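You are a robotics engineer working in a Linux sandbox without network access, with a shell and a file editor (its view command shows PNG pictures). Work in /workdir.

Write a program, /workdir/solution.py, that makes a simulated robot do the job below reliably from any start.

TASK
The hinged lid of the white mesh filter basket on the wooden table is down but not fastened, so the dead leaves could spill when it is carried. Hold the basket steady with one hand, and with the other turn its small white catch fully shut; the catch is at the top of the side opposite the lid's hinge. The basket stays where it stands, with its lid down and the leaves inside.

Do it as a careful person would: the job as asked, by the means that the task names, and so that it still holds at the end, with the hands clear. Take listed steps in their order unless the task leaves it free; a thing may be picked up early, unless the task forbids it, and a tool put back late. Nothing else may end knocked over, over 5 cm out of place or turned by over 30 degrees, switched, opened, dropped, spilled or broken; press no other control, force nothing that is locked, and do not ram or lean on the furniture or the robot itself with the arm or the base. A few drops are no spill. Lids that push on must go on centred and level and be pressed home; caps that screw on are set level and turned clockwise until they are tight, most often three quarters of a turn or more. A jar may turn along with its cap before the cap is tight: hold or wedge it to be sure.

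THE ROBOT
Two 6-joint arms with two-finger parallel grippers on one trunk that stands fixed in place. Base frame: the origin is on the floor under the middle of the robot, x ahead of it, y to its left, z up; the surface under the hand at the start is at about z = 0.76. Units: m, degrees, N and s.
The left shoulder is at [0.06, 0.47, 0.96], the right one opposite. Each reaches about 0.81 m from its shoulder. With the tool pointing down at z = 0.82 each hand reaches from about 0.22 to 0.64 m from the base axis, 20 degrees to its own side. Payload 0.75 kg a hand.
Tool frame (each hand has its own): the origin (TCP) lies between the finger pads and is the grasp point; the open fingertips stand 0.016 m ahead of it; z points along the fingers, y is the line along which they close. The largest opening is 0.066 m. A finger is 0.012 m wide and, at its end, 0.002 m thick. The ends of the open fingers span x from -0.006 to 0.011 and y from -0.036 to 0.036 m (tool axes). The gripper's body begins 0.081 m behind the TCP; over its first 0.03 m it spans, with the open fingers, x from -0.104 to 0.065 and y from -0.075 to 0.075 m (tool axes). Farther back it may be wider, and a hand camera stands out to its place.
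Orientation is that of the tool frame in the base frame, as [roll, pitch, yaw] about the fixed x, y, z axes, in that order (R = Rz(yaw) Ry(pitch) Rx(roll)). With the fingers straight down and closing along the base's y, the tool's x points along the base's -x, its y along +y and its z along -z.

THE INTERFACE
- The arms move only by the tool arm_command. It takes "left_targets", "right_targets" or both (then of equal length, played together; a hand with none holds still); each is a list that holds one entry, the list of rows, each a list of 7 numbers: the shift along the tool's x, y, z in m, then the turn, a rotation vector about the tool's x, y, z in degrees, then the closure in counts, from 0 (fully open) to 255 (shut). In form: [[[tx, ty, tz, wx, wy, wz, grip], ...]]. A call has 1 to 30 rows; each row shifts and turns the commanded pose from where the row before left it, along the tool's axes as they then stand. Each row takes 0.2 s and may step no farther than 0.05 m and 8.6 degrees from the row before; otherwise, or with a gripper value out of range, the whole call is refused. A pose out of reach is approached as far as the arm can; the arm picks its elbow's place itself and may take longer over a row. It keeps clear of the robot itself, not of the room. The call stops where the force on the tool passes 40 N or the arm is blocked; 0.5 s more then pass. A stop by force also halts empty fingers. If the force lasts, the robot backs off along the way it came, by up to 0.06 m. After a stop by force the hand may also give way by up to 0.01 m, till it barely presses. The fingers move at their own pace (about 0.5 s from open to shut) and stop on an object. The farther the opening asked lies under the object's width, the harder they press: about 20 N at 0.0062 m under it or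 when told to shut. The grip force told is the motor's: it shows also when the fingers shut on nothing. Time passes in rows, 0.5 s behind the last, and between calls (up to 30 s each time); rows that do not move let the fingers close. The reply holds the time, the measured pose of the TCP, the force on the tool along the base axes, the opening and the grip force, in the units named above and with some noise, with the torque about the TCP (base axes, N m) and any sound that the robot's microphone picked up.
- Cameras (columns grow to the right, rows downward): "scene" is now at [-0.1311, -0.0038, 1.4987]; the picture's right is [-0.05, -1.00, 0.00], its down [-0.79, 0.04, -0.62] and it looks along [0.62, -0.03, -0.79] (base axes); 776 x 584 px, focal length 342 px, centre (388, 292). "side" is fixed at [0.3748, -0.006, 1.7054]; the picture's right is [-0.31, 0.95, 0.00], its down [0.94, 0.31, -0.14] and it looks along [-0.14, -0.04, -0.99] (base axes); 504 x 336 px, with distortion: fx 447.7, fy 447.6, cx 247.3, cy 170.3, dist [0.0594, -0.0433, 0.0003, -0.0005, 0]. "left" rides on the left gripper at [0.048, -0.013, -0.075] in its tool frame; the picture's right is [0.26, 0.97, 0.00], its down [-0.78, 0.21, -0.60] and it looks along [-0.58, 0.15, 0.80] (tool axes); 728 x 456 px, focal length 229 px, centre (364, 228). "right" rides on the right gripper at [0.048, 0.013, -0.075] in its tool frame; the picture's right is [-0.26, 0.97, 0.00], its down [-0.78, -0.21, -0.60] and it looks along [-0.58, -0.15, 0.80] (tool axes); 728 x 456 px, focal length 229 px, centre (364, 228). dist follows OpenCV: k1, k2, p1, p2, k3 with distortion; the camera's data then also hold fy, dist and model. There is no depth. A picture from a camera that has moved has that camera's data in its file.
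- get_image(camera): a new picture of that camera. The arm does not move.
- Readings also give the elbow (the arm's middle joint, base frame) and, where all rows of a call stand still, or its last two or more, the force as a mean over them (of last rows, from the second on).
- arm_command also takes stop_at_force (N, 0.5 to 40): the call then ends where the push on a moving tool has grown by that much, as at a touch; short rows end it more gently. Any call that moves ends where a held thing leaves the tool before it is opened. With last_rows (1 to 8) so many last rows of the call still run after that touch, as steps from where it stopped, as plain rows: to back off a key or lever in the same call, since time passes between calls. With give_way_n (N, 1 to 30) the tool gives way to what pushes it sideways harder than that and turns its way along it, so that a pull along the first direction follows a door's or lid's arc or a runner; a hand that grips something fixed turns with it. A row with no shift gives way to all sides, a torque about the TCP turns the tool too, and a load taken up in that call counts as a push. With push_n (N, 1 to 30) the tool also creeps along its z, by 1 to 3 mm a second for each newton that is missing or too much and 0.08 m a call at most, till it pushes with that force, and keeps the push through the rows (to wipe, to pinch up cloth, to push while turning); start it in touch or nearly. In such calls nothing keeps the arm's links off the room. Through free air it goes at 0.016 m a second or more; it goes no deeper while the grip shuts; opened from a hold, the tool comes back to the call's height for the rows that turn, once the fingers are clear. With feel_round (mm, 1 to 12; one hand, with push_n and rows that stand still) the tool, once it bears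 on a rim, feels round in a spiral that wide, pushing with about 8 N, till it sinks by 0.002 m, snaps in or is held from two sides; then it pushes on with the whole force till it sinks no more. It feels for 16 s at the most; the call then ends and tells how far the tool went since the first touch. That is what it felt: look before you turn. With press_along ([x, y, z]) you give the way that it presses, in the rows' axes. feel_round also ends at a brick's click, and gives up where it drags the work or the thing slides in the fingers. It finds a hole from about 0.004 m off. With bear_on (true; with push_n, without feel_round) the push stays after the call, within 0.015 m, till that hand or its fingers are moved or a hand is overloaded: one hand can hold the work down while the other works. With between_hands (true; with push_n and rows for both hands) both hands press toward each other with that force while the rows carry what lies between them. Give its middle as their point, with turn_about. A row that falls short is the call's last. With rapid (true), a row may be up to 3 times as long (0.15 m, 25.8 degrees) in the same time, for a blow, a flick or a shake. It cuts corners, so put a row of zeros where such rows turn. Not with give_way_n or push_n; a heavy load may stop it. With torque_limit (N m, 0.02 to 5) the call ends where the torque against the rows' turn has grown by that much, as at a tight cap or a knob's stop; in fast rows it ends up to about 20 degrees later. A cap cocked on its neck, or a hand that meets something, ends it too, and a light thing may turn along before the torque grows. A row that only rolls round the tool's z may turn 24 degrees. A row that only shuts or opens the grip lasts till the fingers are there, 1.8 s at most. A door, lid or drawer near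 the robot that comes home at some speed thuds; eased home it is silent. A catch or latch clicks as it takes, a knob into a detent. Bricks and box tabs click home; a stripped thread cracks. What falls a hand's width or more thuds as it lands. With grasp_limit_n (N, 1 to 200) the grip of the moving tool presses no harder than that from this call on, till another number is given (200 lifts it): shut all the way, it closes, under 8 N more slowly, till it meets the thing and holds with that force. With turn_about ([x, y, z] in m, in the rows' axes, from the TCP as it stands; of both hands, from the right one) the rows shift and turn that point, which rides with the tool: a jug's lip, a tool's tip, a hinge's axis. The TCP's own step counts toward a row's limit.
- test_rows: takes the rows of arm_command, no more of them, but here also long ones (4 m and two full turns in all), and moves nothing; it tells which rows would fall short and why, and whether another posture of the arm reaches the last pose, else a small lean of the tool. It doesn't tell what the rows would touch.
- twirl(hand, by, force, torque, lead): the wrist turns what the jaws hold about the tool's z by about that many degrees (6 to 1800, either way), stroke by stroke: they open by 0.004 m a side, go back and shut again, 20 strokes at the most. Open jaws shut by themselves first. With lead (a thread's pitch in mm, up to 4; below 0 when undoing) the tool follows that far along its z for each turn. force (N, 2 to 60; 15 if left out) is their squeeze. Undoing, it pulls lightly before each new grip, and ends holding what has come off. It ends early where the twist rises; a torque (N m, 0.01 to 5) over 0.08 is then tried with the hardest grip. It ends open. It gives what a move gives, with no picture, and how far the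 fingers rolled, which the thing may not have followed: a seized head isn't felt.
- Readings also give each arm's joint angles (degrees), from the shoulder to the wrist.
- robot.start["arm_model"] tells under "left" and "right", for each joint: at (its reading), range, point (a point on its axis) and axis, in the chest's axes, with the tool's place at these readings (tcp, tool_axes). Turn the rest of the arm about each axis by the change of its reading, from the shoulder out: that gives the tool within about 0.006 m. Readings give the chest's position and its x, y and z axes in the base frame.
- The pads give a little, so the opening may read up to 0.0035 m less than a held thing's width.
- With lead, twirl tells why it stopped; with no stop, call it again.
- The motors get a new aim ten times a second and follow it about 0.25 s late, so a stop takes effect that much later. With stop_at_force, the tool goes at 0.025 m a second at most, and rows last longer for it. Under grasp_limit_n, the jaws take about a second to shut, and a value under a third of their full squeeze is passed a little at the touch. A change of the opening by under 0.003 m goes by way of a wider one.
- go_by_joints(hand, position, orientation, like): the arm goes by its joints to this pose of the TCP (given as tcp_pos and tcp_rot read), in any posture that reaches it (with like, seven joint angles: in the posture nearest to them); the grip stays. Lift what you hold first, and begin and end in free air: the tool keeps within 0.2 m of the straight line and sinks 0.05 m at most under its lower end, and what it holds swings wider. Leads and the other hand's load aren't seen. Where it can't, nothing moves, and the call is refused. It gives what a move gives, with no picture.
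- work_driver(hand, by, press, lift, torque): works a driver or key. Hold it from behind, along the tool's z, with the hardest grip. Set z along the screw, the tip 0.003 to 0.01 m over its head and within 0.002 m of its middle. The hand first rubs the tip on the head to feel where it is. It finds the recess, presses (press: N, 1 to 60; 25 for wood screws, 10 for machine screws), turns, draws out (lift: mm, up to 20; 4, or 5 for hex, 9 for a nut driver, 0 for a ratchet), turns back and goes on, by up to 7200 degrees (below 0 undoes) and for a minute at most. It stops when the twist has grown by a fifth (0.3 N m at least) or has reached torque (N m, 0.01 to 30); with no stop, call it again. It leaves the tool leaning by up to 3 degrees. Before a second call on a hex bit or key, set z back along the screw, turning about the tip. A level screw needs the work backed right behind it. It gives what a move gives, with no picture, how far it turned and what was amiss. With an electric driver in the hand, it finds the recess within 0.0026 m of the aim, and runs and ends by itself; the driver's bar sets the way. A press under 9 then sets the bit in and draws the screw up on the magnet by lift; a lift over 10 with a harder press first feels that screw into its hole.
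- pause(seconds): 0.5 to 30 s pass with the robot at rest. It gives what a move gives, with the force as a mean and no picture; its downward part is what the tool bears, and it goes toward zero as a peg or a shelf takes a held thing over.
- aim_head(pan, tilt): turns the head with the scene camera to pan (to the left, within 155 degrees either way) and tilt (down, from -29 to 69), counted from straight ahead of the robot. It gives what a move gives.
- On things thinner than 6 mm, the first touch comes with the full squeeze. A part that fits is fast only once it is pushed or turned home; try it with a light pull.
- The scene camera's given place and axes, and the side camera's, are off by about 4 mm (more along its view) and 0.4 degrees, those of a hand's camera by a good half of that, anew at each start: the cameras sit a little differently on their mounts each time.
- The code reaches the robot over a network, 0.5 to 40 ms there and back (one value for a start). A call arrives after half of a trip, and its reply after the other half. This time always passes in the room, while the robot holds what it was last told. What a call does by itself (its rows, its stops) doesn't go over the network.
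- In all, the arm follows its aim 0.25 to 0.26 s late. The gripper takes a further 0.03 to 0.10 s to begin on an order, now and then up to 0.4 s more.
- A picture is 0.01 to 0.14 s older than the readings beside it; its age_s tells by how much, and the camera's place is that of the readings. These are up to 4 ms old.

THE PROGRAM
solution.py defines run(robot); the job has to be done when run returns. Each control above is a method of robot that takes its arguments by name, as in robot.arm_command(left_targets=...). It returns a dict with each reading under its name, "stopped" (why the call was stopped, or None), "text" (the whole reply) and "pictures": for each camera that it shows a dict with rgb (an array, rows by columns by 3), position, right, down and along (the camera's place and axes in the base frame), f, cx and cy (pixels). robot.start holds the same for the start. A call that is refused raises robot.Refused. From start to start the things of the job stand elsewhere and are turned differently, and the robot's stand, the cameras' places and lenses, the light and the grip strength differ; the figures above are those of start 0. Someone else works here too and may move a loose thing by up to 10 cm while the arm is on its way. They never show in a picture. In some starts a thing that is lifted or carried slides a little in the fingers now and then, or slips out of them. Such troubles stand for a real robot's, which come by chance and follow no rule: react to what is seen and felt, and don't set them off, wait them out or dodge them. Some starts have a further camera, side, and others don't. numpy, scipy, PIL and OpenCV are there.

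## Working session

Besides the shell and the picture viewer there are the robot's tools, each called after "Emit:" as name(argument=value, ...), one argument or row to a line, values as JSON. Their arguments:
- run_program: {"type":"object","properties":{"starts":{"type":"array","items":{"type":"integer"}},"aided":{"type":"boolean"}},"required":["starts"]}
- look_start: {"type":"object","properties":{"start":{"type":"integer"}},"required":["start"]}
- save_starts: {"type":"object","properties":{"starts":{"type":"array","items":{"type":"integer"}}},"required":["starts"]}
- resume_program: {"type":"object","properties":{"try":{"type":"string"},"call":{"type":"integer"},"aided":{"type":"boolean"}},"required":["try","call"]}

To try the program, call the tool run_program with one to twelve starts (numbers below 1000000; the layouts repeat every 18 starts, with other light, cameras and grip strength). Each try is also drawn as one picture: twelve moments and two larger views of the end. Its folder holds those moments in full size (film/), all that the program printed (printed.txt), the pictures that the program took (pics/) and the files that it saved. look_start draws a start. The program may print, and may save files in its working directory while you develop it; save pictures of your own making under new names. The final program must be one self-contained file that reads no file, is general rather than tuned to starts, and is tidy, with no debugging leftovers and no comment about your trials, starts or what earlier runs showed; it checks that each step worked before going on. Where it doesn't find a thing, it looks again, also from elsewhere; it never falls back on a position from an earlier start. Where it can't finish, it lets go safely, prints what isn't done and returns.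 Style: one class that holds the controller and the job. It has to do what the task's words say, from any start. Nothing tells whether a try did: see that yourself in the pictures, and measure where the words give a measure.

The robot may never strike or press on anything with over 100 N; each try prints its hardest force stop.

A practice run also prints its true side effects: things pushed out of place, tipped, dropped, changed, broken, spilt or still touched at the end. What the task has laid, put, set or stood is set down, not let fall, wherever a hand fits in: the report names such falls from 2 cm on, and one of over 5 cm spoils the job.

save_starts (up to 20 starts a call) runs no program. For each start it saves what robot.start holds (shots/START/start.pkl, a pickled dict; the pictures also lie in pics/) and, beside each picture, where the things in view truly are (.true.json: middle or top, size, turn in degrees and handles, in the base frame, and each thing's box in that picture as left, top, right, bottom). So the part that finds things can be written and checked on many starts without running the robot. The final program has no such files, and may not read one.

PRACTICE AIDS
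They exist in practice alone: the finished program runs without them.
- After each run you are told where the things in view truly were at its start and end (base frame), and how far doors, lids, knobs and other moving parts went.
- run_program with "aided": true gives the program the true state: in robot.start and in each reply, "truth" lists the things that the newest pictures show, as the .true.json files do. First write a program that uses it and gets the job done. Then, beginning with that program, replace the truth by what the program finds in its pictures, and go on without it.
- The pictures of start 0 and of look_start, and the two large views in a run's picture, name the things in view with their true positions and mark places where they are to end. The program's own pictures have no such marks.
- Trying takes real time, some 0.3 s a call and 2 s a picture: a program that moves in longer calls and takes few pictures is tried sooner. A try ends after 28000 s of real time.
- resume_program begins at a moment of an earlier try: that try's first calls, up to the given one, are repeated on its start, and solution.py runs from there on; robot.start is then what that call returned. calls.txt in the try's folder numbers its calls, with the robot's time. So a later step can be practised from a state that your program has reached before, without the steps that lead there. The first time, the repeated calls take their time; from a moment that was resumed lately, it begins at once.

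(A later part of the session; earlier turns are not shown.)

Emit:
run_program(
  starts=[13,15,1,4,11,8],
  aided=true,
)

```text
start 13: the program ran to its end; ended at 199 s after 141 calls; force stops 0; side effects: none; picture: runs/007_start13/film.png
truly, at the start (base frame, m): filter basket middle [0.471, -0.142, 0.839], turned 84.0 degrees; filter basket catch middle [0.471, -0.057, 0.921], turned to 0.0 degrees (shut 90.0, open 0.0); filter basket lid middle [0.469, -0.143, 0.91], turned to -0.0 degrees (shut 0.0, open 120.0); dead leaf middle [0.433, -0.173, 0.771], turned 124.0 degrees; dead leaf middle [0.419, -0.108, 0.771], turned 34.0 degrees; dead leaf middle [0.498, -0.169, 0.771], turned 74.0 degrees; dead leaf middle [0.533, -0.176, 0.771], turned 104.0 degrees; dead leaf middle [0.508, -0.105, 0.771], turned 96.0 degrees; dead leaf middle [0.542, -0.109, 0.771], turned 69.0 degrees; rear right guide roller middle [0.587, -0.317, 0.788], turned to -0.0 degrees (shut 0.0, open 360.0); rear right wheel middle [0.672, -0.316, 0.835], turned to -0.0 degrees (shut 0.0, open 360.0); cleaner hood middle [0.66, -0.495, 0.998], turned to 80.0 degrees (shut 0.0, open 100.0)
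truly, at the end (base frame, m): filter basket middle [0.474, -0.143, 0.839], turned 83.0 degrees; filter basket catch middle [0.478, -0.061, 0.921], turned to 90.0 degrees (shut 90.0, open 0.0); filter basket lid middle [0.472, -0.144, 0.91], turned to 0.0 degrees (shut 0.0, open 120.0); dead leaf middle [0.436, -0.172, 0.771], turned 124.0 degrees; dead leaf middle [0.502, -0.168, 0.771], turned 75.0 degrees; dead leaf middle [0.422, -0.105, 0.771], turned 34.0 degrees; dead leaf middle [0.536, -0.174, 0.771], turned 104.0 degrees; dead leaf middle [0.513, -0.102, 0.771], turned 96.0 degrees; rear right guide roller middle [0.587, -0.317, 0.788], turned to -0.0 degrees (shut 0.0, open 360.0); dead leaf middle [0.546, -0.106, 0.771], turned 69.0 degrees; rear right wheel middle [0.672, -0.316, 0.835], turned to -0.0 degrees (shut 0.0, open 360.0); right hood latch middle [0.7, -0.386, 1.106], turned to 0.0 degrees (shut 90.0, open 0.0); cleaner hood middle [0.66, -0.495, 0.998], turned to 80.0 degrees (shut 0.0, open 100.0); front right wheel middle [0.798, -0.316, 0.835], turned to -0.0 degrees (shut 0.0, open 360.0); pool cleaner middle [0.738, -0.496, 0.845], turned 90.0 degrees
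truly, parts that move: filter basket catch turns from 90 (shut) to 0 (open) degrees: 0 at the start, 0 to 90 on the way, 90 at the end; filter basket lid turns from 0 (shut) to 120 (open) degrees: -0 at the start, -0 to 0.3 on the way, 0 at the end; rear right guide roller turns from 0 (shut) to 360 (open) degrees: -0 at the start, -0 to -0 on the way, -0 at the end; rear right wheel turns from 0 (shut) to 360 (open) degrees: -0 at the start, -0 to -0 on the way, -0 at the end; cleaner hood turns from 0 (shut) to 100 (open) degrees: 80 at the start, 80 to 80 on the way, 80 at the end; power switch turns from -14 (shut) to 14 (open) degrees: -14 at the start, -14 to -14 on the way, -14 at the end; spray bottle trigger turns from 0 (shut) to 20 (open) degrees: -0 at the start, -0 to -0 on the way, -0 at the end; right hood latch turns from 90 (shut) to 0 (open) degrees: 0 at the start, 0 to 0 on the way, 0 at the end
vo0 ok=True n=3 err=[-0.2  0.1 -0.2] left 237 243 tip [ 3.5  6.1 16.7] yaw 71.0 Tz 0.08 w 0.0121 0.0 seen [480.6 -59.2 915.7] [([0.475, -0.146, 0.839], 82.0), ([0.478, -0.063, 0.921], 41.9)] None 
at servo0 ok=True n=2 err=[-0.   0.4  0.2] left 220 230 tip [-2.1  1.3  8.2] yaw 71.0 Tz -0.02 w 0.012 0.2 seen [480.8 -59.3 915.1] [([0.475, -0.146, 0.839], 82.0), ([0.478, -0.063, 0.921], 41.9)] None 
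shut left 225 233 tip [-2.5  1.1  9.6] yaw 71.4 Tz 0.02 w 0.0031 32.8 seen [481.5 -59.7 915.2] [([0.475, -0.146, 0.839], 82.0), ([0.48, -0.064, 0.921], 67.4)] None 
roll82 left 219 233 tip [-2.7  0.6  9.9] yaw 83.3 Tz -0.07 w 0.0031 33.1 seen [481.6 -59.5 915.7] [([0.475, -0.146, 0.839], 82.0), ([0.48, -0.064, 0.921], 74.5)] None 
[]
look left 253 260 tip [ 8.   7.  29.1] yaw 81.2 Tz -0.06 w 0.0301 0.0 seen [478.7 -57.  915.8] [([0.474, -0.144, 0.839], 83.0), ([0.477, -0.062, 0.921], 82.1)] None 
above servo0 ok=True n=6 err=[-0.3 -0.8  0.4] left 240 253 tip [ 2.5  5.1 17.2] yaw 83.5 Tz -0.08 w 0.0119 0.0 seen [478.5 -57.4 916.1] [([0.474, -0.144, 0.839], 83.0), ([0.477, -0.062, 0.921], 82.1)] None 
at servo0 ok=True n=4 err=[-0.3 -0.2 -0.3] left 219 228 tip [-3.   0.6  7.3] yaw 83.6 Tz 0.05 w 0.012 0.4 seen [478.6 -57.6 916.7] [([0.474, -0.144, 0.839], 83.0), ([0.478, -0.062, 0.921], 82.1)] None 
shut left 221 233 tip [-3.   0.7  9.3] yaw 84.0 Tz -0.01 w 0.0034 33.3 seen [479.8 -57.8 915.9] [([0.475, -0.144, 0.839], 83.0), ([0.479, -0.062, 0.921], 80.8)] None 
roll102 left 253 281 tip [-3.  -0.4 10.9] yaw 102.9 Tz 0.05 w 0.0031 33.3 seen [480.1 -57.5 916.8] [([0.475, -0.143, 0.839], 83.0), ([0.479, -0.062, 0.922], 90.0)] None 
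[]
look left 294 310 tip [ 8.7  7.7 28.8] yaw 102.7 Tz -0.01 w 0.0298 0.2 seen [479.6 -56.4 916.2] [([0.474, -0.143, 0.839], 83.0), ([0.478, -0.062, 0.921], 90.0)] None 
end right 129 402 tip [-159.2   57.   -10.8] yaw 0.3 Tz -0.02 w 0.0139 9.8 seen [478.3 -61.3 910. ] [([0.474, -0.143, 0.839], 83.0), ([0.478, -0.062, 0.921], 90.0)] None 
look left 372 373 tip [22.7 19.9 83.5] yaw 102.1 Tz -0.01 w 0.0298 0.1 seen [479.9 -55.  916.8] [([0.474, -0.143, 0.839], 83.0), ([0.478, -0.062, 0.921], 90.0)] None 
open right 189 294 tip [-161.1   57.3   -8.3] yaw 179.9 Tz 0.05 w 0.0443 0.1 seen [479.1 -59.9 910.7] [([0.474, -0.143, 0.839], 83.0), ([0.478, -0.061, 0.921], 90.0)] None 
up right 316 417 tip [-161.1   57.3   45.3] yaw 179.8 Tz 0.02 w 0.0443 0.1 seen [479.  -61.7 910.9] [([0.474, -0.143, 0.839], 83.0), ([0.478, -0.061, 0.921], 90.0)] None

start 15: the program ran to its end; ended at 214 s after 146 calls; force stops 0; side effects: none; picture: runs/007_start15/film.png
truly, at the start (base frame, m): filter basket middle [0.484, -0.004, 0.839], turned -33.0 degrees; filter basket catch middle [0.56, -0.043, 0.921], turned to 0.0 degrees (shut 90.0, open 0.0); filter basket lid middle [0.484, -0.002, 0.91], turned to -0.0 degrees (shut 0.0, open 120.0); dead leaf middle [0.426, -0.044, 0.771], turned -13.0 degrees; dead leaf middle [0.447, -0.016, 0.771], turned -43.0 degrees; dead leaf middle [0.475, 0.044, 0.771], turned 7.0 degrees; dead leaf middle [0.482, -0.083, 0.771], turned -48.0 degrees; dead leaf middle [0.5, -0.054, 0.771], turned -21.0 degrees; dead leaf middle [0.538, 0.026, 0.771], turned -83.0 degrees; rear right guide roller middle [0.587, -0.217, 0.788], turned to -0.0 degrees (shut 0.0, open 360.0)
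truly, at the end (base frame, m): filter basket middle [0.483, -0.003, 0.839], turned -33.0 degrees; filter basket catch middle [0.554, -0.044, 0.921], turned to 90.0 degrees (shut 90.0, open 0.0); filter basket lid middle [0.483, -0.001, 0.91], turned to -0.0 degrees (shut 0.0, open 120.0); dead leaf middle [0.475, 0.044, 0.771], turned 6.0 degrees; dead leaf middle [0.445, -0.017, 0.771], turned -45.0 degrees; dead leaf middle [0.539, 0.026, 0.771], turned -83.0 degrees; dead leaf middle [0.501, -0.054, 0.771], turned -19.0 degrees; dead leaf middle [0.423, -0.045, 0.771], turned -14.0 degrees; dead leaf middle [0.483, -0.084, 0.771], turned -47.0 degrees; rear right wheel middle [0.672, -0.216, 0.835], turned to -0.0 degrees (shut 0.0, open 360.0); rear right guide roller middle [0.587, -0.217, 0.788], turned to -0.0 degrees (shut 0.0, open 360.0); right hood latch middle [0.7, -0.286, 1.106], turned to 0.0 degrees (shut 90.0, open 0.0); front right wheel middle [0.798, -0.216, 0.835], turned to -0.0 degrees (shut 0.0, open 360.0); cleaner hood middle [0.66, -0.395, 0.998], turned to 80.0 degrees (shut 0.0, open 100.0); pool cleaner middle [0.738, -0.396, 0.845], turned 90.0 degrees
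truly, parts that move: filter basket catch turns from 90 (shut) to 0 (open) degrees: 0 at the start, 0 to 90 on the way, 90 at the end; filter basket lid turns from 0 (shut) to 120 (open) degrees: -0 at the start, -0 to 0.2 on the way, -0 at the end; rear right guide roller turns from 0 (shut) to 360 (open) degrees: -0 at the start, -0 to -0 on the way, -0 at the end; cleaner hood turns from 0 (shut) to 100 (open) degrees: 80 at the start, 80 to 80 on the way, 80 at the end; right hood latch turns from 90 (shut) to 0 (open) degrees: 0 at the start, 0 to 0 on the way, 0 at the end; rear right wheel turns from 0 (shut) to 360 (open) degrees: -0 at the start, -0 to -0 on the way, -0 at the end; front right wheel turns from 0 (shut) to 360 (open) degrees: -0 at the start, -0 to -0 on the way, -0 at the end
=True n=4 err=[-0.2  0.2  0.2] right 94 139 tip [-6.7 -4.  16.1] yaw 70.9 Tz 0.06 w 0.0119 0.1 seen [557.  -47.6 914.8] [([0.483, -0.003, 0.839], -33.0), ([0.556, -0.042, 0.921], 44.7)] None 
at servo0 ok=False n=6 err=[-0.7  1.5  1.5] right 86 109 tip [-5.3  1.6  7.2] yaw 70.4 Tz 0.03 w 0.0127 1.7 seen [558.4 -46.6 915.3] [([0.484, -0.003, 0.839], -33.0), ([0.557, -0.041, 0.921], 41.9)] None 
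shut right 99 131 tip [-6.3  1.9 10.9] yaw 70.2 Tz 0.03 w 0.0003 23.3 seen [558.5 -46.  915.5] [([0.484, -0.003, 0.839], -32.0), ([0.557, -0.04, 0.921], 59.0)] None 
roll82 right 99 123 tip [-6.1  1.3 10.4] yaw 81.2 Tz 0.09 w 0.0003 23.8 seen [558.2 -46.3 915.6] [([0.484, -0.003, 0.839], -32.0), ([0.557, -0.04, 0.921], 59.2)] None 
[]
look right 134 167 tip [ -9.  -10.3  28.5] yaw 83.8 Tz 0.01 w 0.0298 0.0 seen [556.7 -47.4 915.1] [([0.483, -0.003, 0.839], -33.0), ([0.556, -0.042, 0.921], 69.0)] None 
above servo0 ok=False n=6 err=[1.  1.6 3.9] right 117 169 tip [-8.8 -4.6 26.3] yaw 80.7 Tz -0.01 w 0.0118 0.1 seen [560.9 -45.8 909.1] [([0.483, -0.003, 0.839], -33.0), ([0.556, -0.042, 0.921], 69.0)] None 
at servo0 ok=False n=6 err=[1.9 2.1 6. ] right 85 115 tip [-3.5  0.8  6.4] yaw 83.4 Tz 0.04 w 0.0116 0.0 seen [562.9 -43.  914.5] [([0.486, -0.001, 0.839], -31.0), ([0.56, -0.038, 0.921], 71.8)] None 
shut right 86 104 tip [-3.8 -0.1  6. ] yaw 83.5 Tz 0.04 w 0.0085 33.3 seen [563.4 -42.5 914.7] [([0.487, -0.001, 0.839], -31.0), ([0.56, -0.038, 0.921], 78.8)] None 
roll102 right 119 134 tip [-1.4  1.1  5. ] yaw 104.5 Tz 0.08 w 0.0077 33.0 seen [560.4 -43.7 917.4] [([0.487, -0.001, 0.839], -31.0), ([0.56, -0.038, 0.921], 90.0)] None 
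[]
look right 154 156 tip [-7.4 -4.8 30.9] yaw 105.0 Tz 0.01 w 0.03 0.0 seen [555.  -48.1 915.5] [([0.483, -0.003, 0.839], -33.0), ([0.554, -0.044, 0.921], 90.0)] None 
end left 244 304 tip [-159.    59.4  -13.1] yaw 0.0 Tz 0.07 w 0.0158 10.8 seen [553.7 -46.1 918.5] [([0.483, -0.003, 0.839], -33.0), ([0.554, -0.044, 0.921], 90.0)] None 
look right 189 192 tip [-12.2 -16.   70.4] yaw 104.3 Tz 0.02 w 0.03 0.1 seen [553.4 -48.4 914.9] [([0.483, -0.003, 0.839], -33.0), ([0.554, -0.044, 0.921], 90.0)] None 
open left 331 373 tip [-159.4   59.4  -13.2] yaw 0.1 Tz 0.09 w 0.0439 0.1 seen [553.8 -46.3 918.3] [([0.483, -0.003, 0.839], -33.0), ([0.554, -0.044, 0.921], 90.0)] None 
up left 389 409 tip [-163.9   62.4   33.8] yaw 179.8 Tz 0.04 w 0.0439 0.1 seen [552.7 -46.4 918.5] [([0.483, -0.003, 0.839], -33.0), ([0.554, -0.044, 0.921], 90.0)] None

start 1: the program ran to its end; ended at 201 s after 148 calls; force stops 0; side effects: none; picture: runs/007_start1/film.png
truly, at the start (base frame, m): filter basket middle [0.382, 0.118, 0.839], turned -55.0 degrees; filter basket catch middle [0.438, 0.054, 0.921], turned to 0.0 degrees (shut 90.0, open 0.0); filter basket lid middle [0.383, 0.12, 0.91], turned to -0.0 degrees (shut 0.0, open 120.0); dead leaf middle [0.351, 0.045, 0.771], turned -70.0 degrees; dead leaf middle [0.378, 0.065, 0.771], turned -43.0 degrees; dead leaf middle [0.313, 0.102, 0.771], turned -35.0 degrees; dead leaf middle [0.343, 0.12, 0.771], turned -65.0 degrees; dead leaf middle [0.39, 0.166, 0.771], turned -15.0 degrees; dead leaf middle [0.443, 0.126, 0.771], turned -105.0 degrees; rear right guide roller middle [0.587, -0.317, 0.788], turned to -0.0 degrees (shut 0.0, open 360.0); rear right wheel middle [0.672, -0.316, 0.835],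 turned to -0.0 degrees (shut 0.0, open 360.0)
truly, at the end (base frame, m): filter basket middle [0.383, 0.116, 0.839], turned -56.0 degrees; filter basket catch middle [0.434, 0.051, 0.921], turned to 90.0 degrees (shut 90.0, open 0.0); filter basket lid middle [0.384, 0.118, 0.91], turned to -0.0 degrees (shut 0.0, open 120.0); dead leaf middle [0.314, 0.101, 0.771], turned -35.0 degrees; dead leaf middle [0.345, 0.119, 0.771], turned -66.0 degrees; dead leaf middle [0.351, 0.044, 0.771], turned -70.0 degrees; dead leaf middle [0.379, 0.063, 0.771], turned -43.0 degrees; dead leaf middle [0.393, 0.164, 0.771], turned -16.0 degrees; dead leaf middle [0.445, 0.123, 0.771], turned -106.0 degrees; small pebble middle [0.691, 0.25, 0.764], turned 90.0 degrees
truly, parts that move: filter basket catch turns from 90 (shut) to 0 (open) degrees: 0 at the start, 0 to 90 on the way, 90 at the end; filter basket lid turns from 0 (shut) to 120 (open) degrees: -0 at the start, -0 to -0 on the way, -0 at the end; rear right guide roller turns from 0 (shut) to 360 (open) degrees: -0 at the start, -0 to -0 on the way, -0 at the end; rear right wheel turns from 0 (shut) to 360 (open) degrees: -0 at the start, -0 to -0 on the way, -0 at the end; spray bottle trigger turns from 0 (shut) to 20 (open) degrees: -0 at the start, -0 to -0 on the way, -0 at the end; power switch turns from -14 (shut) to 14 (open) degrees: -14 at the start, -14 to -14 on the way, -14 at the end; right hood latch turns from 90 (shut) to 0 (open) degrees: 0 at the start, 0 to 0 on the way, 0 at the end; cleaner hood turns from 0 (shut) to 100 (open) degrees: 80 at the start, 80 to 80 on the way, 80 at the end
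ervo0 ok=False n=6 err=[ 1.8 -1.3  2.3] left 146 171 tip [-4.2  4.  19.1] yaw 71.3 Tz 0.01 w 0.0116 0.1 seen [434.3  39.5 918.1] [([0.383, 0.115, 0.839], -56.0), ([0.435, 0.051, 0.921], 63.6)] None 
at servo0 ok=True n=6 err=[ 0.3  0.2 -0.5] left 134 156 tip [-2.7  1.4  4.5] yaw 70.7 Tz 0.04 w 0.0116 0.1 seen [433.7  41.1 918. ] [([0.383, 0.116, 0.839], -55.0), ([0.435, 0.052, 0.921], 63.7)] None 
shut left 136 155 tip [-2.5  0.7  4.5] yaw 70.6 Tz 0.01 w 0.0084 30.1 seen [433.8  41.1 918.1] [([0.383, 0.116, 0.839], -55.0), ([0.435, 0.052, 0.921], 70.0)] None 
roll82 left 131 153 tip [-2.3  0.9  4.7] yaw 82.0 Tz 0.10 w 0.0082 29.5 seen [432.6  40.1 918.3] [([0.383, 0.116, 0.839], -56.0), ([0.434, 0.052, 0.921], 81.0)] None 
[]
look left 157 183 tip [-12.8   4.3  29.3] yaw 83.8 Tz -0.03 w 0.0299 0.0 seen [434.3  39.  919. ] [([0.383, 0.115, 0.839], -56.0), ([0.434, 0.051, 0.921], 81.2)] None 
above servo0 ok=False n=6 err=[ 1.2 -0.9  2.2] left 142 164 tip [-5.   2.4 19.4] yaw 83.2 Tz -0.01 w 0.0119 0.1 seen [433.9  39.7 918.3] [([0.383, 0.115, 0.839], -56.0), ([0.434, 0.052, 0.921], 81.2)] None 
at servo0 ok=True n=6 err=[-0.3  0.6 -0. ] left 136 157 tip [-3.9  1.5  5.3] yaw 82.8 Tz 0.02 w 0.0121 0.0 seen [432.4  39.9 918.1] [([0.383, 0.116, 0.839], -56.0), ([0.434, 0.052, 0.921], 81.2)] None 
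shut left 133 158 tip [-3.9  2.   5.5] yaw 82.9 Tz 0.00 w 0.0054 30.0 seen [432.5  39.8 918.3] [([0.383, 0.115, 0.839], -56.0), ([0.434, 0.051, 0.921], 84.9)] None 
roll102 left 132 148 tip [-5.3  1.7  6. ] yaw 100.5 Tz 0.53 w 0.0077 29.8 seen [433.8  39.3 917.2] [([0.383, 0.116, 0.839], -56.0), ([0.434, 0.051, 0.921], 90.0)] None 
[]
look left 166 193 tip [-10.    3.   28.9] yaw 103.5 Tz -0.01 w 0.0299 0.0 seen [434.4  38.6 918.8] [([0.383, 0.116, 0.839], -56.0), ([0.434, 0.051, 0.921], 90.0)] None 
end right 257 288 tip [-122.6  -85.7  -11.2] yaw 83.9 Tz -0.07 w 0.0162 11.2 seen [430.7  65.5 923.7] [([0.383, 0.116, 0.839], -56.0), ([0.434, 0.051, 0.921], 90.0)] None 
look left 223 240 tip [-18.1   3.8  90.5] yaw 103.2 Tz 0.02 w 0.0299 0.1 seen [438.2  37.5 921.6] [([0.383, 0.116, 0.839], -56.0), ([0.434, 0.051, 0.921], 90.0)] None 
open right 258 277 tip [-123.9  -86.6  -11.9] yaw 83.8 Tz -0.06 w 0.0445 0.1 seen [430.6  65.2 923.6] [([0.383, 0.116, 0.839], -56.0), ([0.434, 0.051, 0.921], 90.0)] None 
up right 353 364 tip [-124.8  -87.9   37.1] yaw 84.7 Tz 0.03 w 0.0445 0.1 seen [432.1  63.9 926.1] [([0.383, 0.116, 0.839], -56.0), ([0.434, 0.051, 0.921], 90.0)] None

start 4: the program ran to its end; ended at 201 s after 146 calls; force stops 0; side effects: none; picture: runs/007_start4/film.png
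truly, at the start (base frame, m): filter basket middle [0.491, -0.04, 0.839], turned 150.0 degrees; filter basket catch middle [0.414, -0.005, 0.921], turned to 0.0 degrees (shut 90.0, open 0.0); filter basket lid middle [0.491, -0.042, 0.91], turned to -0.0 degrees (shut 0.0, open 120.0); dead leaf middle [0.49, 0.039, 0.771], turned 135.0 degrees; dead leaf middle [0.473, 0.009, 0.771], turned 162.0 degrees; dead leaf middle [0.439, -0.073, 0.771], turned 100.0 degrees; dead leaf middle [0.547, 0.003, 0.771], turned 170.0 degrees; dead leaf middle [0.527, -0.026, 0.771], turned 140.0 degrees; dead leaf middle [0.503, -0.087, 0.771], turned -170.0 degrees; large o-ring middle [0.36, 0.43, 0.762], turned 90.0 degrees
truly, at the end (base frame, m): filter basket middle [0.49, -0.039, 0.839], turned 151.0 degrees; filter basket catch middle [0.416, -0.005, 0.921], turned to 90.0 degrees (shut 90.0, open 0.0); filter basket lid middle [0.49, -0.042, 0.91], turned to -0.0 degrees (shut 0.0, open 120.0); dead leaf middle [0.503, -0.087, 0.771], turned -169.0 degrees; dead leaf middle [0.437, -0.073, 0.771], turned 101.0 degrees; dead leaf middle [0.526, -0.025, 0.771], turned 141.0 degrees; dead leaf middle [0.47, 0.01, 0.771], turned 163.0 degrees; dead leaf middle [0.546, 0.004, 0.771], turned 171.0 degrees; dead leaf middle [0.487, 0.039, 0.771], turned 136.0 degrees; rear right guide roller middle [0.587, -0.367, 0.788], turned to -0.0 degrees (shut 0.0, open 360.0); rear right wheel middle [0.672, -0.366, 0.835], turned to -0.0 degrees (shut 0.0, open 360.0); right hood latch middle [0.7, -0.436, 1.106], turned to 0.0 degrees (shut 90.0, open 0.0); front right wheel middle [0.798, -0.366, 0.835], turned to -0.0 degrees (shut 0.0, open 360.0); cleaner hood middle [0.66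, -0.545, 0.998], turned to 80.0 degrees (shut 0.0, open 100.0)
truly, parts that move: filter basket catch turns from 90 (shut) to 0 (open) degrees: 0 at the start, 0 to 90 on the way, 90 at the end; filter basket lid turns from 0 (shut) to 120 (open) degrees: -0 at the start, -0 to -0 on the way, -0 at the end; spray bottle trigger turns from 0 (shut) to 20 (open) degrees: -0 at the start, -0 to -0 on the way, -0 at the end; power switch turns from -14 (shut) to 14 (open) degrees: -14 at the start, -14 to -14 on the way, -14 at the end; rear right guide roller turns from 0 (shut) to 360 (open) degrees: -0 at the start, -0 to -0 on the way, -0 at the end; right hood latch turns from 90 (shut) to 0 (open) degrees: 0 at the start, 0 to 0 on the way, 0 at the end; cleaner hood turns from 0 (shut) to 100 (open) degrees: 80 at the start, 80 to 80 on the way, 80 at the end; rear right wheel turns from 0 (shut) to 360 (open) degrees: -0 at the start, -0 to -0 on the way, -0 at the end
o0 ok=True n=3 err=[-0.   0.1  0.1] left 181 185 tip [ 6.5 -3.3 16.2] yaw 71.1 Tz -0.05 w 0.0115 0.1 seen [415.   -1.5 917.2] [([0.492, -0.04, 0.839], 150.0), ([0.418, -0.004, 0.921], 69.9)] None 
at servo0 ok=True n=4 err=[0.1 0.3 0.4] left 167 181 tip [ 3.4 -1.5  5. ] yaw 71.0 Tz 0.03 w 0.0115 0.0 seen [415.3  -1.4 917.3] [([0.492, -0.04, 0.839], 150.0), ([0.418, -0.004, 0.921], 69.9)] None 
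shut left 149 161 tip [ 3.5 -1.3  4.7] yaw 71.1 Tz 0.01 w 0.0084 33.5 seen [415.3  -1.2 917.4] [([0.492, -0.04, 0.839], 150.0), ([0.418, -0.004, 0.921], 69.9)] None 
roll82 left 151 178 tip [ 4.1 -0.8  4.5] yaw 82.8 Tz 0.04 w 0.0082 33.2 seen [414.8  -1.5 917. ] [([0.492, -0.039, 0.839], 150.0), ([0.418, -0.004, 0.921], 81.4)] None 
[]
look left 237 239 tip [10.1 -4.2 27.9] yaw 83.3 Tz -0.04 w 0.0298 0.1 seen [414.8  -1.6 917.1] [([0.492, -0.039, 0.839], 150.0), ([0.418, -0.004, 0.921], 81.5)] None 
above servo0 ok=True n=4 err=[ 0.4 -0.2 -0.1] left 182 207 tip [ 6.3 -2.4 16.1] yaw 83.0 Tz 0.02 w 0.0121 0.2 seen [415.   -1.5 917.4] [([0.492, -0.039, 0.839], 150.0), ([0.418, -0.004, 0.921], 81.5)] None 
at servo0 ok=False n=6 err=[-1.   0.1 -2.4] left 164 189 tip [ 4.3 -0.2  2.6] yaw 83.1 Tz 0.04 w 0.0121 0.1 seen [414.7  -1.6 917.1] [([0.492, -0.039, 0.839], 150.0), ([0.418, -0.004, 0.921], 81.5)] None 
shut left 142 167 tip [ 4.5 -0.7  2.6] yaw 82.8 Tz 0.05 w 0.0082 32.8 seen [414.6  -1.7 917. ] [([0.492, -0.039, 0.839], 150.0), ([0.418, -0.004, 0.921], 82.4)] None 
roll102 left 126 182 tip [ 4.6 -0.9  4.6] yaw 100.5 Tz 0.37 w 0.0075 32.4 seen [412.6  -3.4 917.6] [([0.49, -0.039, 0.839], 151.0), ([0.416, -0.005, 0.921], 90.0)] None 
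[]
look left 219 223 tip [10.9 -4.3 28.8] yaw 103.4 Tz 0.00 w 0.0295 0.1 seen [412.5  -3.9 917.4] [([0.49, -0.039, 0.839], 151.0), ([0.416, -0.005, 0.921], 90.0)] None 
end right 174 228 tip [-123.7  101.3  -10.7] yaw 88.6 Tz 0.06 w 0.0147 9.6 seen [401.9  -3.1 906.2] [([0.49, -0.039, 0.839], 151.0), ([0.416, -0.005, 0.921], 90.0)] None 
look left 314 316 tip [18.1 -8.6 93. ] yaw 103.6 Tz 0.03 w 0.0295 0.1 seen [411.4  -5.1 918. ] [([0.49, -0.039, 0.839], 151.0), ([0.416, -0.005, 0.921], 90.0)] None 
open right 178 232 tip [-124.4  100.5  -10.9] yaw 88.8 Tz -0.14 w 0.0438 0.0 seen [401.8  -3.3 906.5] [([0.49, -0.039, 0.839], 151.0), ([0.416, -0.005, 0.921], 90.0)] None 
up right 280 301 tip [-122.4  102.    41.1] yaw 88.0 Tz 0.03 w 0.0438 0.1 seen [406.3  -4.7 906.7] [([0.49, -0.039, 0.839], 151.0), ([0.416, -0.005, 0.921], 90.0)] None

start 11: the program ran to its end; ended at 174 s after 132 calls; force stops 0; side effects: none; picture: runs/007_start11/film.png
truly, at the start (base frame, m): filter basket middle [0.439, -0.068, 0.839], turned -176.0 degrees; filter basket catch middle [0.356, -0.084, 0.921], turned to 0.0 degrees (shut 90.0, open 0.0); filter basket lid middle [0.441, -0.07, 0.91], turned to -0.0 degrees (shut 0.0, open 120.0); dead leaf middle [0.393, -0.004, 0.771], turned 169.0 degrees; dead leaf middle [0.396, -0.038, 0.771], turned -163.0 degrees; dead leaf middle [0.461, -0.001, 0.771], turned -155.0 degrees; dead leaf middle [0.461, -0.036, 0.771], turned 175.0 degrees; dead leaf middle [0.415, -0.125, 0.771], turned 134.0 degrees; dead leaf middle [0.476, -0.1, 0.771], turned -136.0 degrees; rear right guide roller middle [0.587, -0.217, 0.788], turned to -0.0 degrees (shut 0.0, open 360.0); right hood latch middle [0.7, -0.286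, 1.106], turned to 0.0 degrees (shut 90.0, open 0.0); cleaner hood middle [0.66, -0.395, 0.998], turned to 80.0 degrees (shut 0.0, open 100.0); rear right wheel middle [0.672, -0.216, 0.835], turned to -0.0 degrees (shut 0.0, open 360.0)
truly, at the end (base frame, m): filter basket middle [0.442, -0.066, 0.839], turned -174.0 degrees; filter basket catch middle [0.361, -0.08, 0.921], turned to 90.0 degrees (shut 90.0, open 0.0); filter basket lid middle [0.443, -0.068, 0.91], turned to -0.0 degrees (shut 0.0, open 120.0); dead leaf middle [0.462, 0.002, 0.771], turned -154.0 degrees; dead leaf middle [0.463, -0.033, 0.771], turned 176.0 degrees; dead leaf middle [0.394, -0.003, 0.771], turned 171.0 degrees; dead leaf middle [0.398, -0.037, 0.771], turned -162.0 degrees; dead leaf middle [0.48, -0.097, 0.771], turned -134.0 degrees; dead leaf middle [0.419, -0.124, 0.771], turned 136.0 degrees; rear right guide roller middle [0.587, -0.217, 0.788], turned to -0.0 degrees (shut 0.0, open 360.0); right hood latch middle [0.7, -0.286, 1.106], turned to 0.0 degrees (shut 90.0, open 0.0); front right wheel middle [0.798, -0.216, 0.835], turned to -0.0 degrees (shut 0.0, open 360.0); cleaner hood middle [0.66, -0.395, 0.998], turned to 80.0 degrees (shut 0.0, open 100.0)
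truly, parts that move: filter basket catch turns from 90 (shut) to 0 (open) degrees: 0 at the start, 0 to 90 on the way, 90 at the end; filter basket lid turns from 0 (shut) to 120 (open) degrees: -0 at the start, -0 to -0 on the way, -0 at the end; rear right guide roller turns from 0 (shut) to 360 (open) degrees: -0 at the start, -0 to -0 on the way, -0 at the end; right hood latch turns from 90 (shut) to 0 (open) degrees: 0 at the start, 0 to 0 on the way, 0 at the end; cleaner hood turns from 0 (shut) to 100 (open) degrees: 80 at the start, 80 to 80 on the way, 80 at the end; rear right wheel turns from 0 (shut) to 360 (open) degrees: -0 at the start, -0 to -0 on the way, -0 at the end; left hood latch turns from 90 (shut) to 0 (open) degrees: 0 at the start, 0 to 0 on the way, 0 at the end; front right wheel turns from 0 (shut) to 360 (open) degrees: -0 at the start, -0 to -0 on the way, -0 at the end
e n=5 err=[ 0.3 -0.  -0.4] right 209 225 tip [-2.8  1.7 18.5] yaw 71.2 Tz 0.03 w 0.0115 0.1 seen [356.  -73.8 918.5] [([0.44, -0.066, 0.839], -175.0), ([0.36, -0.08, 0.921], 70.3)] None 
at servo0 ok=True n=2 err=[-0.  -0.1 -0.3] right 170 192 tip [-3.2  0.6  5.9] yaw 70.9 Tz -0.05 w 0.0115 0.1 seen [355.1 -73.6 918.6] [([0.44, -0.066, 0.839], -175.0), ([0.36, -0.08, 0.921], 70.3)] None 
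shut right 196 221 tip [-2.9  0.7  5.9] yaw 71.0 Tz 0.03 w 0.0025 33.4 seen [355.1 -73.4 918.6] [([0.44, -0.066, 0.839], -175.0), ([0.36, -0.08, 0.921], 69.6)] None 
roll82 right 178 203 tip [-3.   0.1  5.8] yaw 82.8 Tz 0.05 w 0.0025 33.5 seen [355.2 -73.3 918.9] [([0.44, -0.066, 0.839], -175.0), ([0.36, -0.08, 0.921], 81.6)] None 
[]
look right 194 202 tip [ 0.9 -0.3 32.6] yaw 83.7 Tz -0.03 w 0.0306 0.0 seen [357.  -73.9 918.9] [([0.44, -0.067, 0.839], -175.0), ([0.36, -0.08, 0.921], 81.7)] None 
above servo0 ok=True n=6 err=[-0.1 -0.2  0.6] right 194 210 tip [-2.7  1.  18.8] yaw 83.0 Tz -0.01 w 0.0115 0.1 seen [356.1 -73.8 918.7] [([0.44, -0.067, 0.839], -175.0), ([0.36, -0.08, 0.921], 81.7)] None 
at servo0 ok=False n=6 err=[-0.   0.6  1.6] right 186 203 tip [-3.7 -0.9  8. ] yaw 83.1 Tz -0.02 w 0.0115 0.0 seen [355.2 -73.7 918.7] [([0.44, -0.067, 0.839], -175.0), ([0.36, -0.08, 0.921], 81.7)] None 
shut right 184 204 tip [-3.9  0.3  7.9] yaw 83.6 Tz -0.02 w 0.0023 33.4 seen [354.7 -72.6 918.8] [([0.44, -0.066, 0.839], -175.0), ([0.359, -0.079, 0.921], 82.3)] None 
roll102 right 161 189 tip [-4.1 -0.4  8. ] yaw 100.3 Tz 0.43 w 0.0039 33.1 seen [356.9 -74.2 918.5] [([0.442, -0.066, 0.839], -174.0), ([0.361, -0.08, 0.921], 90.0)] None 
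[]
look right 170 191 tip [-0.1 -0.1 31.3] yaw 103.2 Tz 0.02 w 0.0297 0.0 seen [358.3 -74.8 918.7] [([0.442, -0.066, 0.839], -174.0), ([0.361, -0.08, 0.921], 90.0)] None 
end left 230 270 tip [-123.9  -85.6  -11. ] yaw 81.7 Tz -0.10 w 0.0158 9.8 seen [362.9 -71.9 934.3] [([0.442, -0.066, 0.839], -174.0), ([0.361, -0.08, 0.921], 90.0)] None 
look right 192 201 tip [ 4.3  2.8 95.7] yaw 103.2 Tz 0.03 w 0.0297 0.1 seen [361.6 -76.1 919.4] [([0.442, -0.066, 0.839], -174.0), ([0.361, -0.08, 0.921], 90.0)] None 
open left 216 254 tip [-124.6  -84.9  -11. ] yaw 81.6 Tz -0.01 w 0.044 0.1 seen [362.8 -71.8 934.3] [([0.442, -0.066, 0.839], -174.0), ([0.361, -0.08, 0.921], 90.0)] None 
up left 269 308 tip [-124.1  -83.7   36.6] yaw 83.5 Tz -0.06 w 0.044 0.1 seen [358.1 -71.8 933.5] [([0.442, -0.066, 0.839], -174.0), ([0.361, -0.08, 0.921], 90.0)] None

start 8: the program ran to its end; ended at 191 s after 138 calls; force stops 0; side effects: none; picture: runs/007_start8/film.png
truly, at the start (base frame, m): filter basket middle [0.485, 0.045, 0.839], turned -58.0 degrees; filter basket catch middle [0.537, -0.022, 0.921], turned to 0.0 degrees (shut 90.0, open 0.0); filter basket lid middle [0.486, 0.048, 0.91], turned to -0.0 degrees (shut 0.0, open 120.0); dead leaf middle [0.415, 0.034, 0.771], turned -38.0 degrees; dead leaf middle [0.447, 0.05, 0.771], turned -68.0 degrees; dead leaf middle [0.497, 0.093, 0.771], turned -18.0 degrees; dead leaf middle [0.449, -0.024, 0.771], turned -73.0 degrees; dead leaf middle [0.478, -0.007, 0.771], turned -46.0 degrees; dead leaf middle [0.547, 0.05, 0.771], turned -108.0 degrees
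truly, at the end (base frame, m): filter basket middle [0.475, 0.044, 0.839], turned -64.0 degrees; filter basket catch middle [0.516, -0.026, 0.921], turned to 84.2 degrees (shut 90.0, open 0.0); filter basket lid middle [0.476, 0.046, 0.91], turned to -0.0 degrees (shut 0.0, open 120.0); dead leaf middle [0.492, 0.09, 0.771], turned -24.0 degrees; dead leaf middle [0.436, 0.052, 0.771], turned -73.0 degrees; dead leaf middle [0.539, 0.042, 0.771], turned -114.0 degrees; dead leaf middle [0.402, 0.038, 0.771], turned -44.0 degrees; dead leaf middle [0.463, -0.01, 0.771], turned -51.0 degrees; dead leaf middle [0.432, -0.026, 0.771], turned -78.0 degrees; small pebble middle [0.691, 0.25, 0.764], turned 90.0 degrees; power switch middle [0.649, 0.422, 0.841], turned to -14.0 degrees (shut -14.0, open 14.0); rear right guide roller middle [0.587, -0.317, 0.788], turned to -0.0 degrees (shut 0.0, open 360.0); rear right wheel middle [0.672, -0.315, 0.835], turned to -0.0 degrees (shut 0.0, open 360.0); control box middle [0.59, 0.5, 0.843], turned 90.0 degrees; right hood latch middle [0.7, -0.386, 1.106], turned to 0.0 degrees (shut 90.0, open 0.0); test dial middle [0.656, 0.498, 0.843], turned to 0.0 degrees (shut -50.0, open 50.0)
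truly, parts that move: filter basket catch turns from 90 (shut) to 0 (open) degrees: 0 at the start, 0 to 84.2 on the way, 84.2 at the end; filter basket lid turns from 0 (shut) to 120 (open) degrees: -0 at the start, -0 to 0.3 on the way, -0 at the end; power switch turns from -14 (shut) to 14 (open) degrees: -14 at the start, -14 to -14 on the way, -14 at the end; rear right guide roller turns from 0 (shut) to 360 (open) degrees: -0 at the start, -0 to -0 on the way, -0 at the end; right hood latch turns from 90 (shut) to 0 (open) degrees: 0 at the start, 0 to 0 on the way, 0 at the end; cleaner hood turns from 0 (shut) to 100 (open) degrees: 80 at the start, 80 to 80 on the way, 80 at the end; rear right wheel turns from 0 (shut) to 360 (open) degrees: -0 at the start, -0 to -0 on the way, -0 at the end; spray bottle trigger turns from 0 (shut) to 20 (open) degrees: -0 at the start, -0 to -0 on the way, -0 at the end
 servo0 ok=True n=2 err=[ 0.4 -0.   0.4] right 136 156 tip [ 4.   9.2 13.4] yaw 75.4 Tz -0.03 w 0.0118 0.1 seen [518.7 -29.  923.4] [([0.477, 0.044, 0.839], -63.0), ([0.52, -0.026, 0.921], 66.0)] None 
at servo0 ok=False n=6 err=[2.7 1.1 5.6] right 119 134 tip [ 5.8  9.6 11.1] yaw 73.1 Tz -0.10 w 0.0113 0.2 seen [510.8 -30.  922.9] [([0.473, 0.045, 0.839], -65.0), ([0.513, -0.027, 0.921], 66.2)] None 
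shut right 64 90 tip [4.3 6.7 7.9] yaw 73.4 Tz -0.10 w 0.0002 25.5 seen [511.3 -29.8 922.8] [([0.473, 0.045, 0.839], -65.0), ([0.513, -0.027, 0.921], 66.2)] None 
roll82 right 70 104 tip [3.7 7.  6.5] yaw 84.8 Tz 0.00 w 0.0002 26.1 seen [511.3 -30.5 923.1] [([0.473, 0.045, 0.839], -65.0), ([0.513, -0.027, 0.921], 66.6)] None 
[]
look right 222 236 tip [ 8.3 -8.9 28.3] yaw 84.2 Tz 0.00 w 0.03 0.1 seen [505.2 -30.8 922.2] [([0.469, 0.044, 0.839], -67.0), ([0.507, -0.029, 0.921], 69.1)] None 
above servo0 ok=True n=1 err=[ 0.2 -0.2 -0. ] right 125 136 tip [ 2.9 -7.7 15.2] yaw 81.6 Tz -0.02 w 0.0119 0.2 seen [506.5 -32.2 922.5] [([0.47, 0.044, 0.839], -66.0), ([0.509, -0.028, 0.921], 69.1)] None 
at servo0 ok=True n=6 err=[ 0.3 -0.7 -0.3] right 102 134 tip [ 4.1 -3.   6.3] yaw 82.9 Tz 0.04 w 0.0119 0.1 seen [508.7 -31.2 921.4] [([0.471, 0.044, 0.839], -66.0), ([0.511, -0.028, 0.921], 69.1)] None 
shut right 97 195 tip [ 1.7 -7.1 11.7] yaw 81.2 Tz -0.10 w 0.0001 26.5 seen [514.5 -29.6 921.7] [([0.475, 0.044, 0.839], -64.0), ([0.516, -0.026, 0.921], 84.2)] None 
roll102 right 94 172 tip [ 2.1 -6.5 12.5] yaw 100.5 Tz 0.09 w 0.0001 26.3 seen [514.7 -29.2 921.3] [([0.475, 0.044, 0.839], -64.0), ([0.516, -0.026, 0.921], 84.2)] None 
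[]
look right 228 240 tip [  5.  -13.6  24.3] yaw 102.4 Tz -0.04 w 0.0302 0.0 seen [514.9 -29.  922.4] [([0.475, 0.044, 0.839], -64.0), ([0.516, -0.026, 0.921], 84.2)] None 
end left 178 202 tip [-160.8   59.6   -7.1] yaw 5.6 Tz 0.13 w 0.0129 8.9 seen [508.9 -29.4 918.3] [([0.475, 0.044, 0.839], -64.0), ([0.516, -0.026, 0.921], 84.2)] None 
look right 299 305 tip [ 10.6 -31.8  84.5] yaw 101.9 Tz 0.01 w 0.0302 0.0 seen [514.5 -24.7 923.2] [([0.475, 0.044, 0.839], -64.0), ([0.516, -0.026, 0.921], 84.2)] None 
open left 183 200 tip [-161.4   60.1   -7.4] yaw 5.8 Tz 0.07 w 0.0443 0.0 seen [509.1 -29.3 918.7] [([0.475, 0.044, 0.839], -64.0), ([0.516, -0.026, 0.921], 84.2)] None 
up left 234 252 tip [-163.1   60.3   42.9] yaw 6.2 Tz -0.08 w 0.0443 0.0 seen [510.  -29.8 919.3] [([0.475, 0.044, 0.839], -64.0), ([0.516, -0.026, 0.921], 84.2)] None
```

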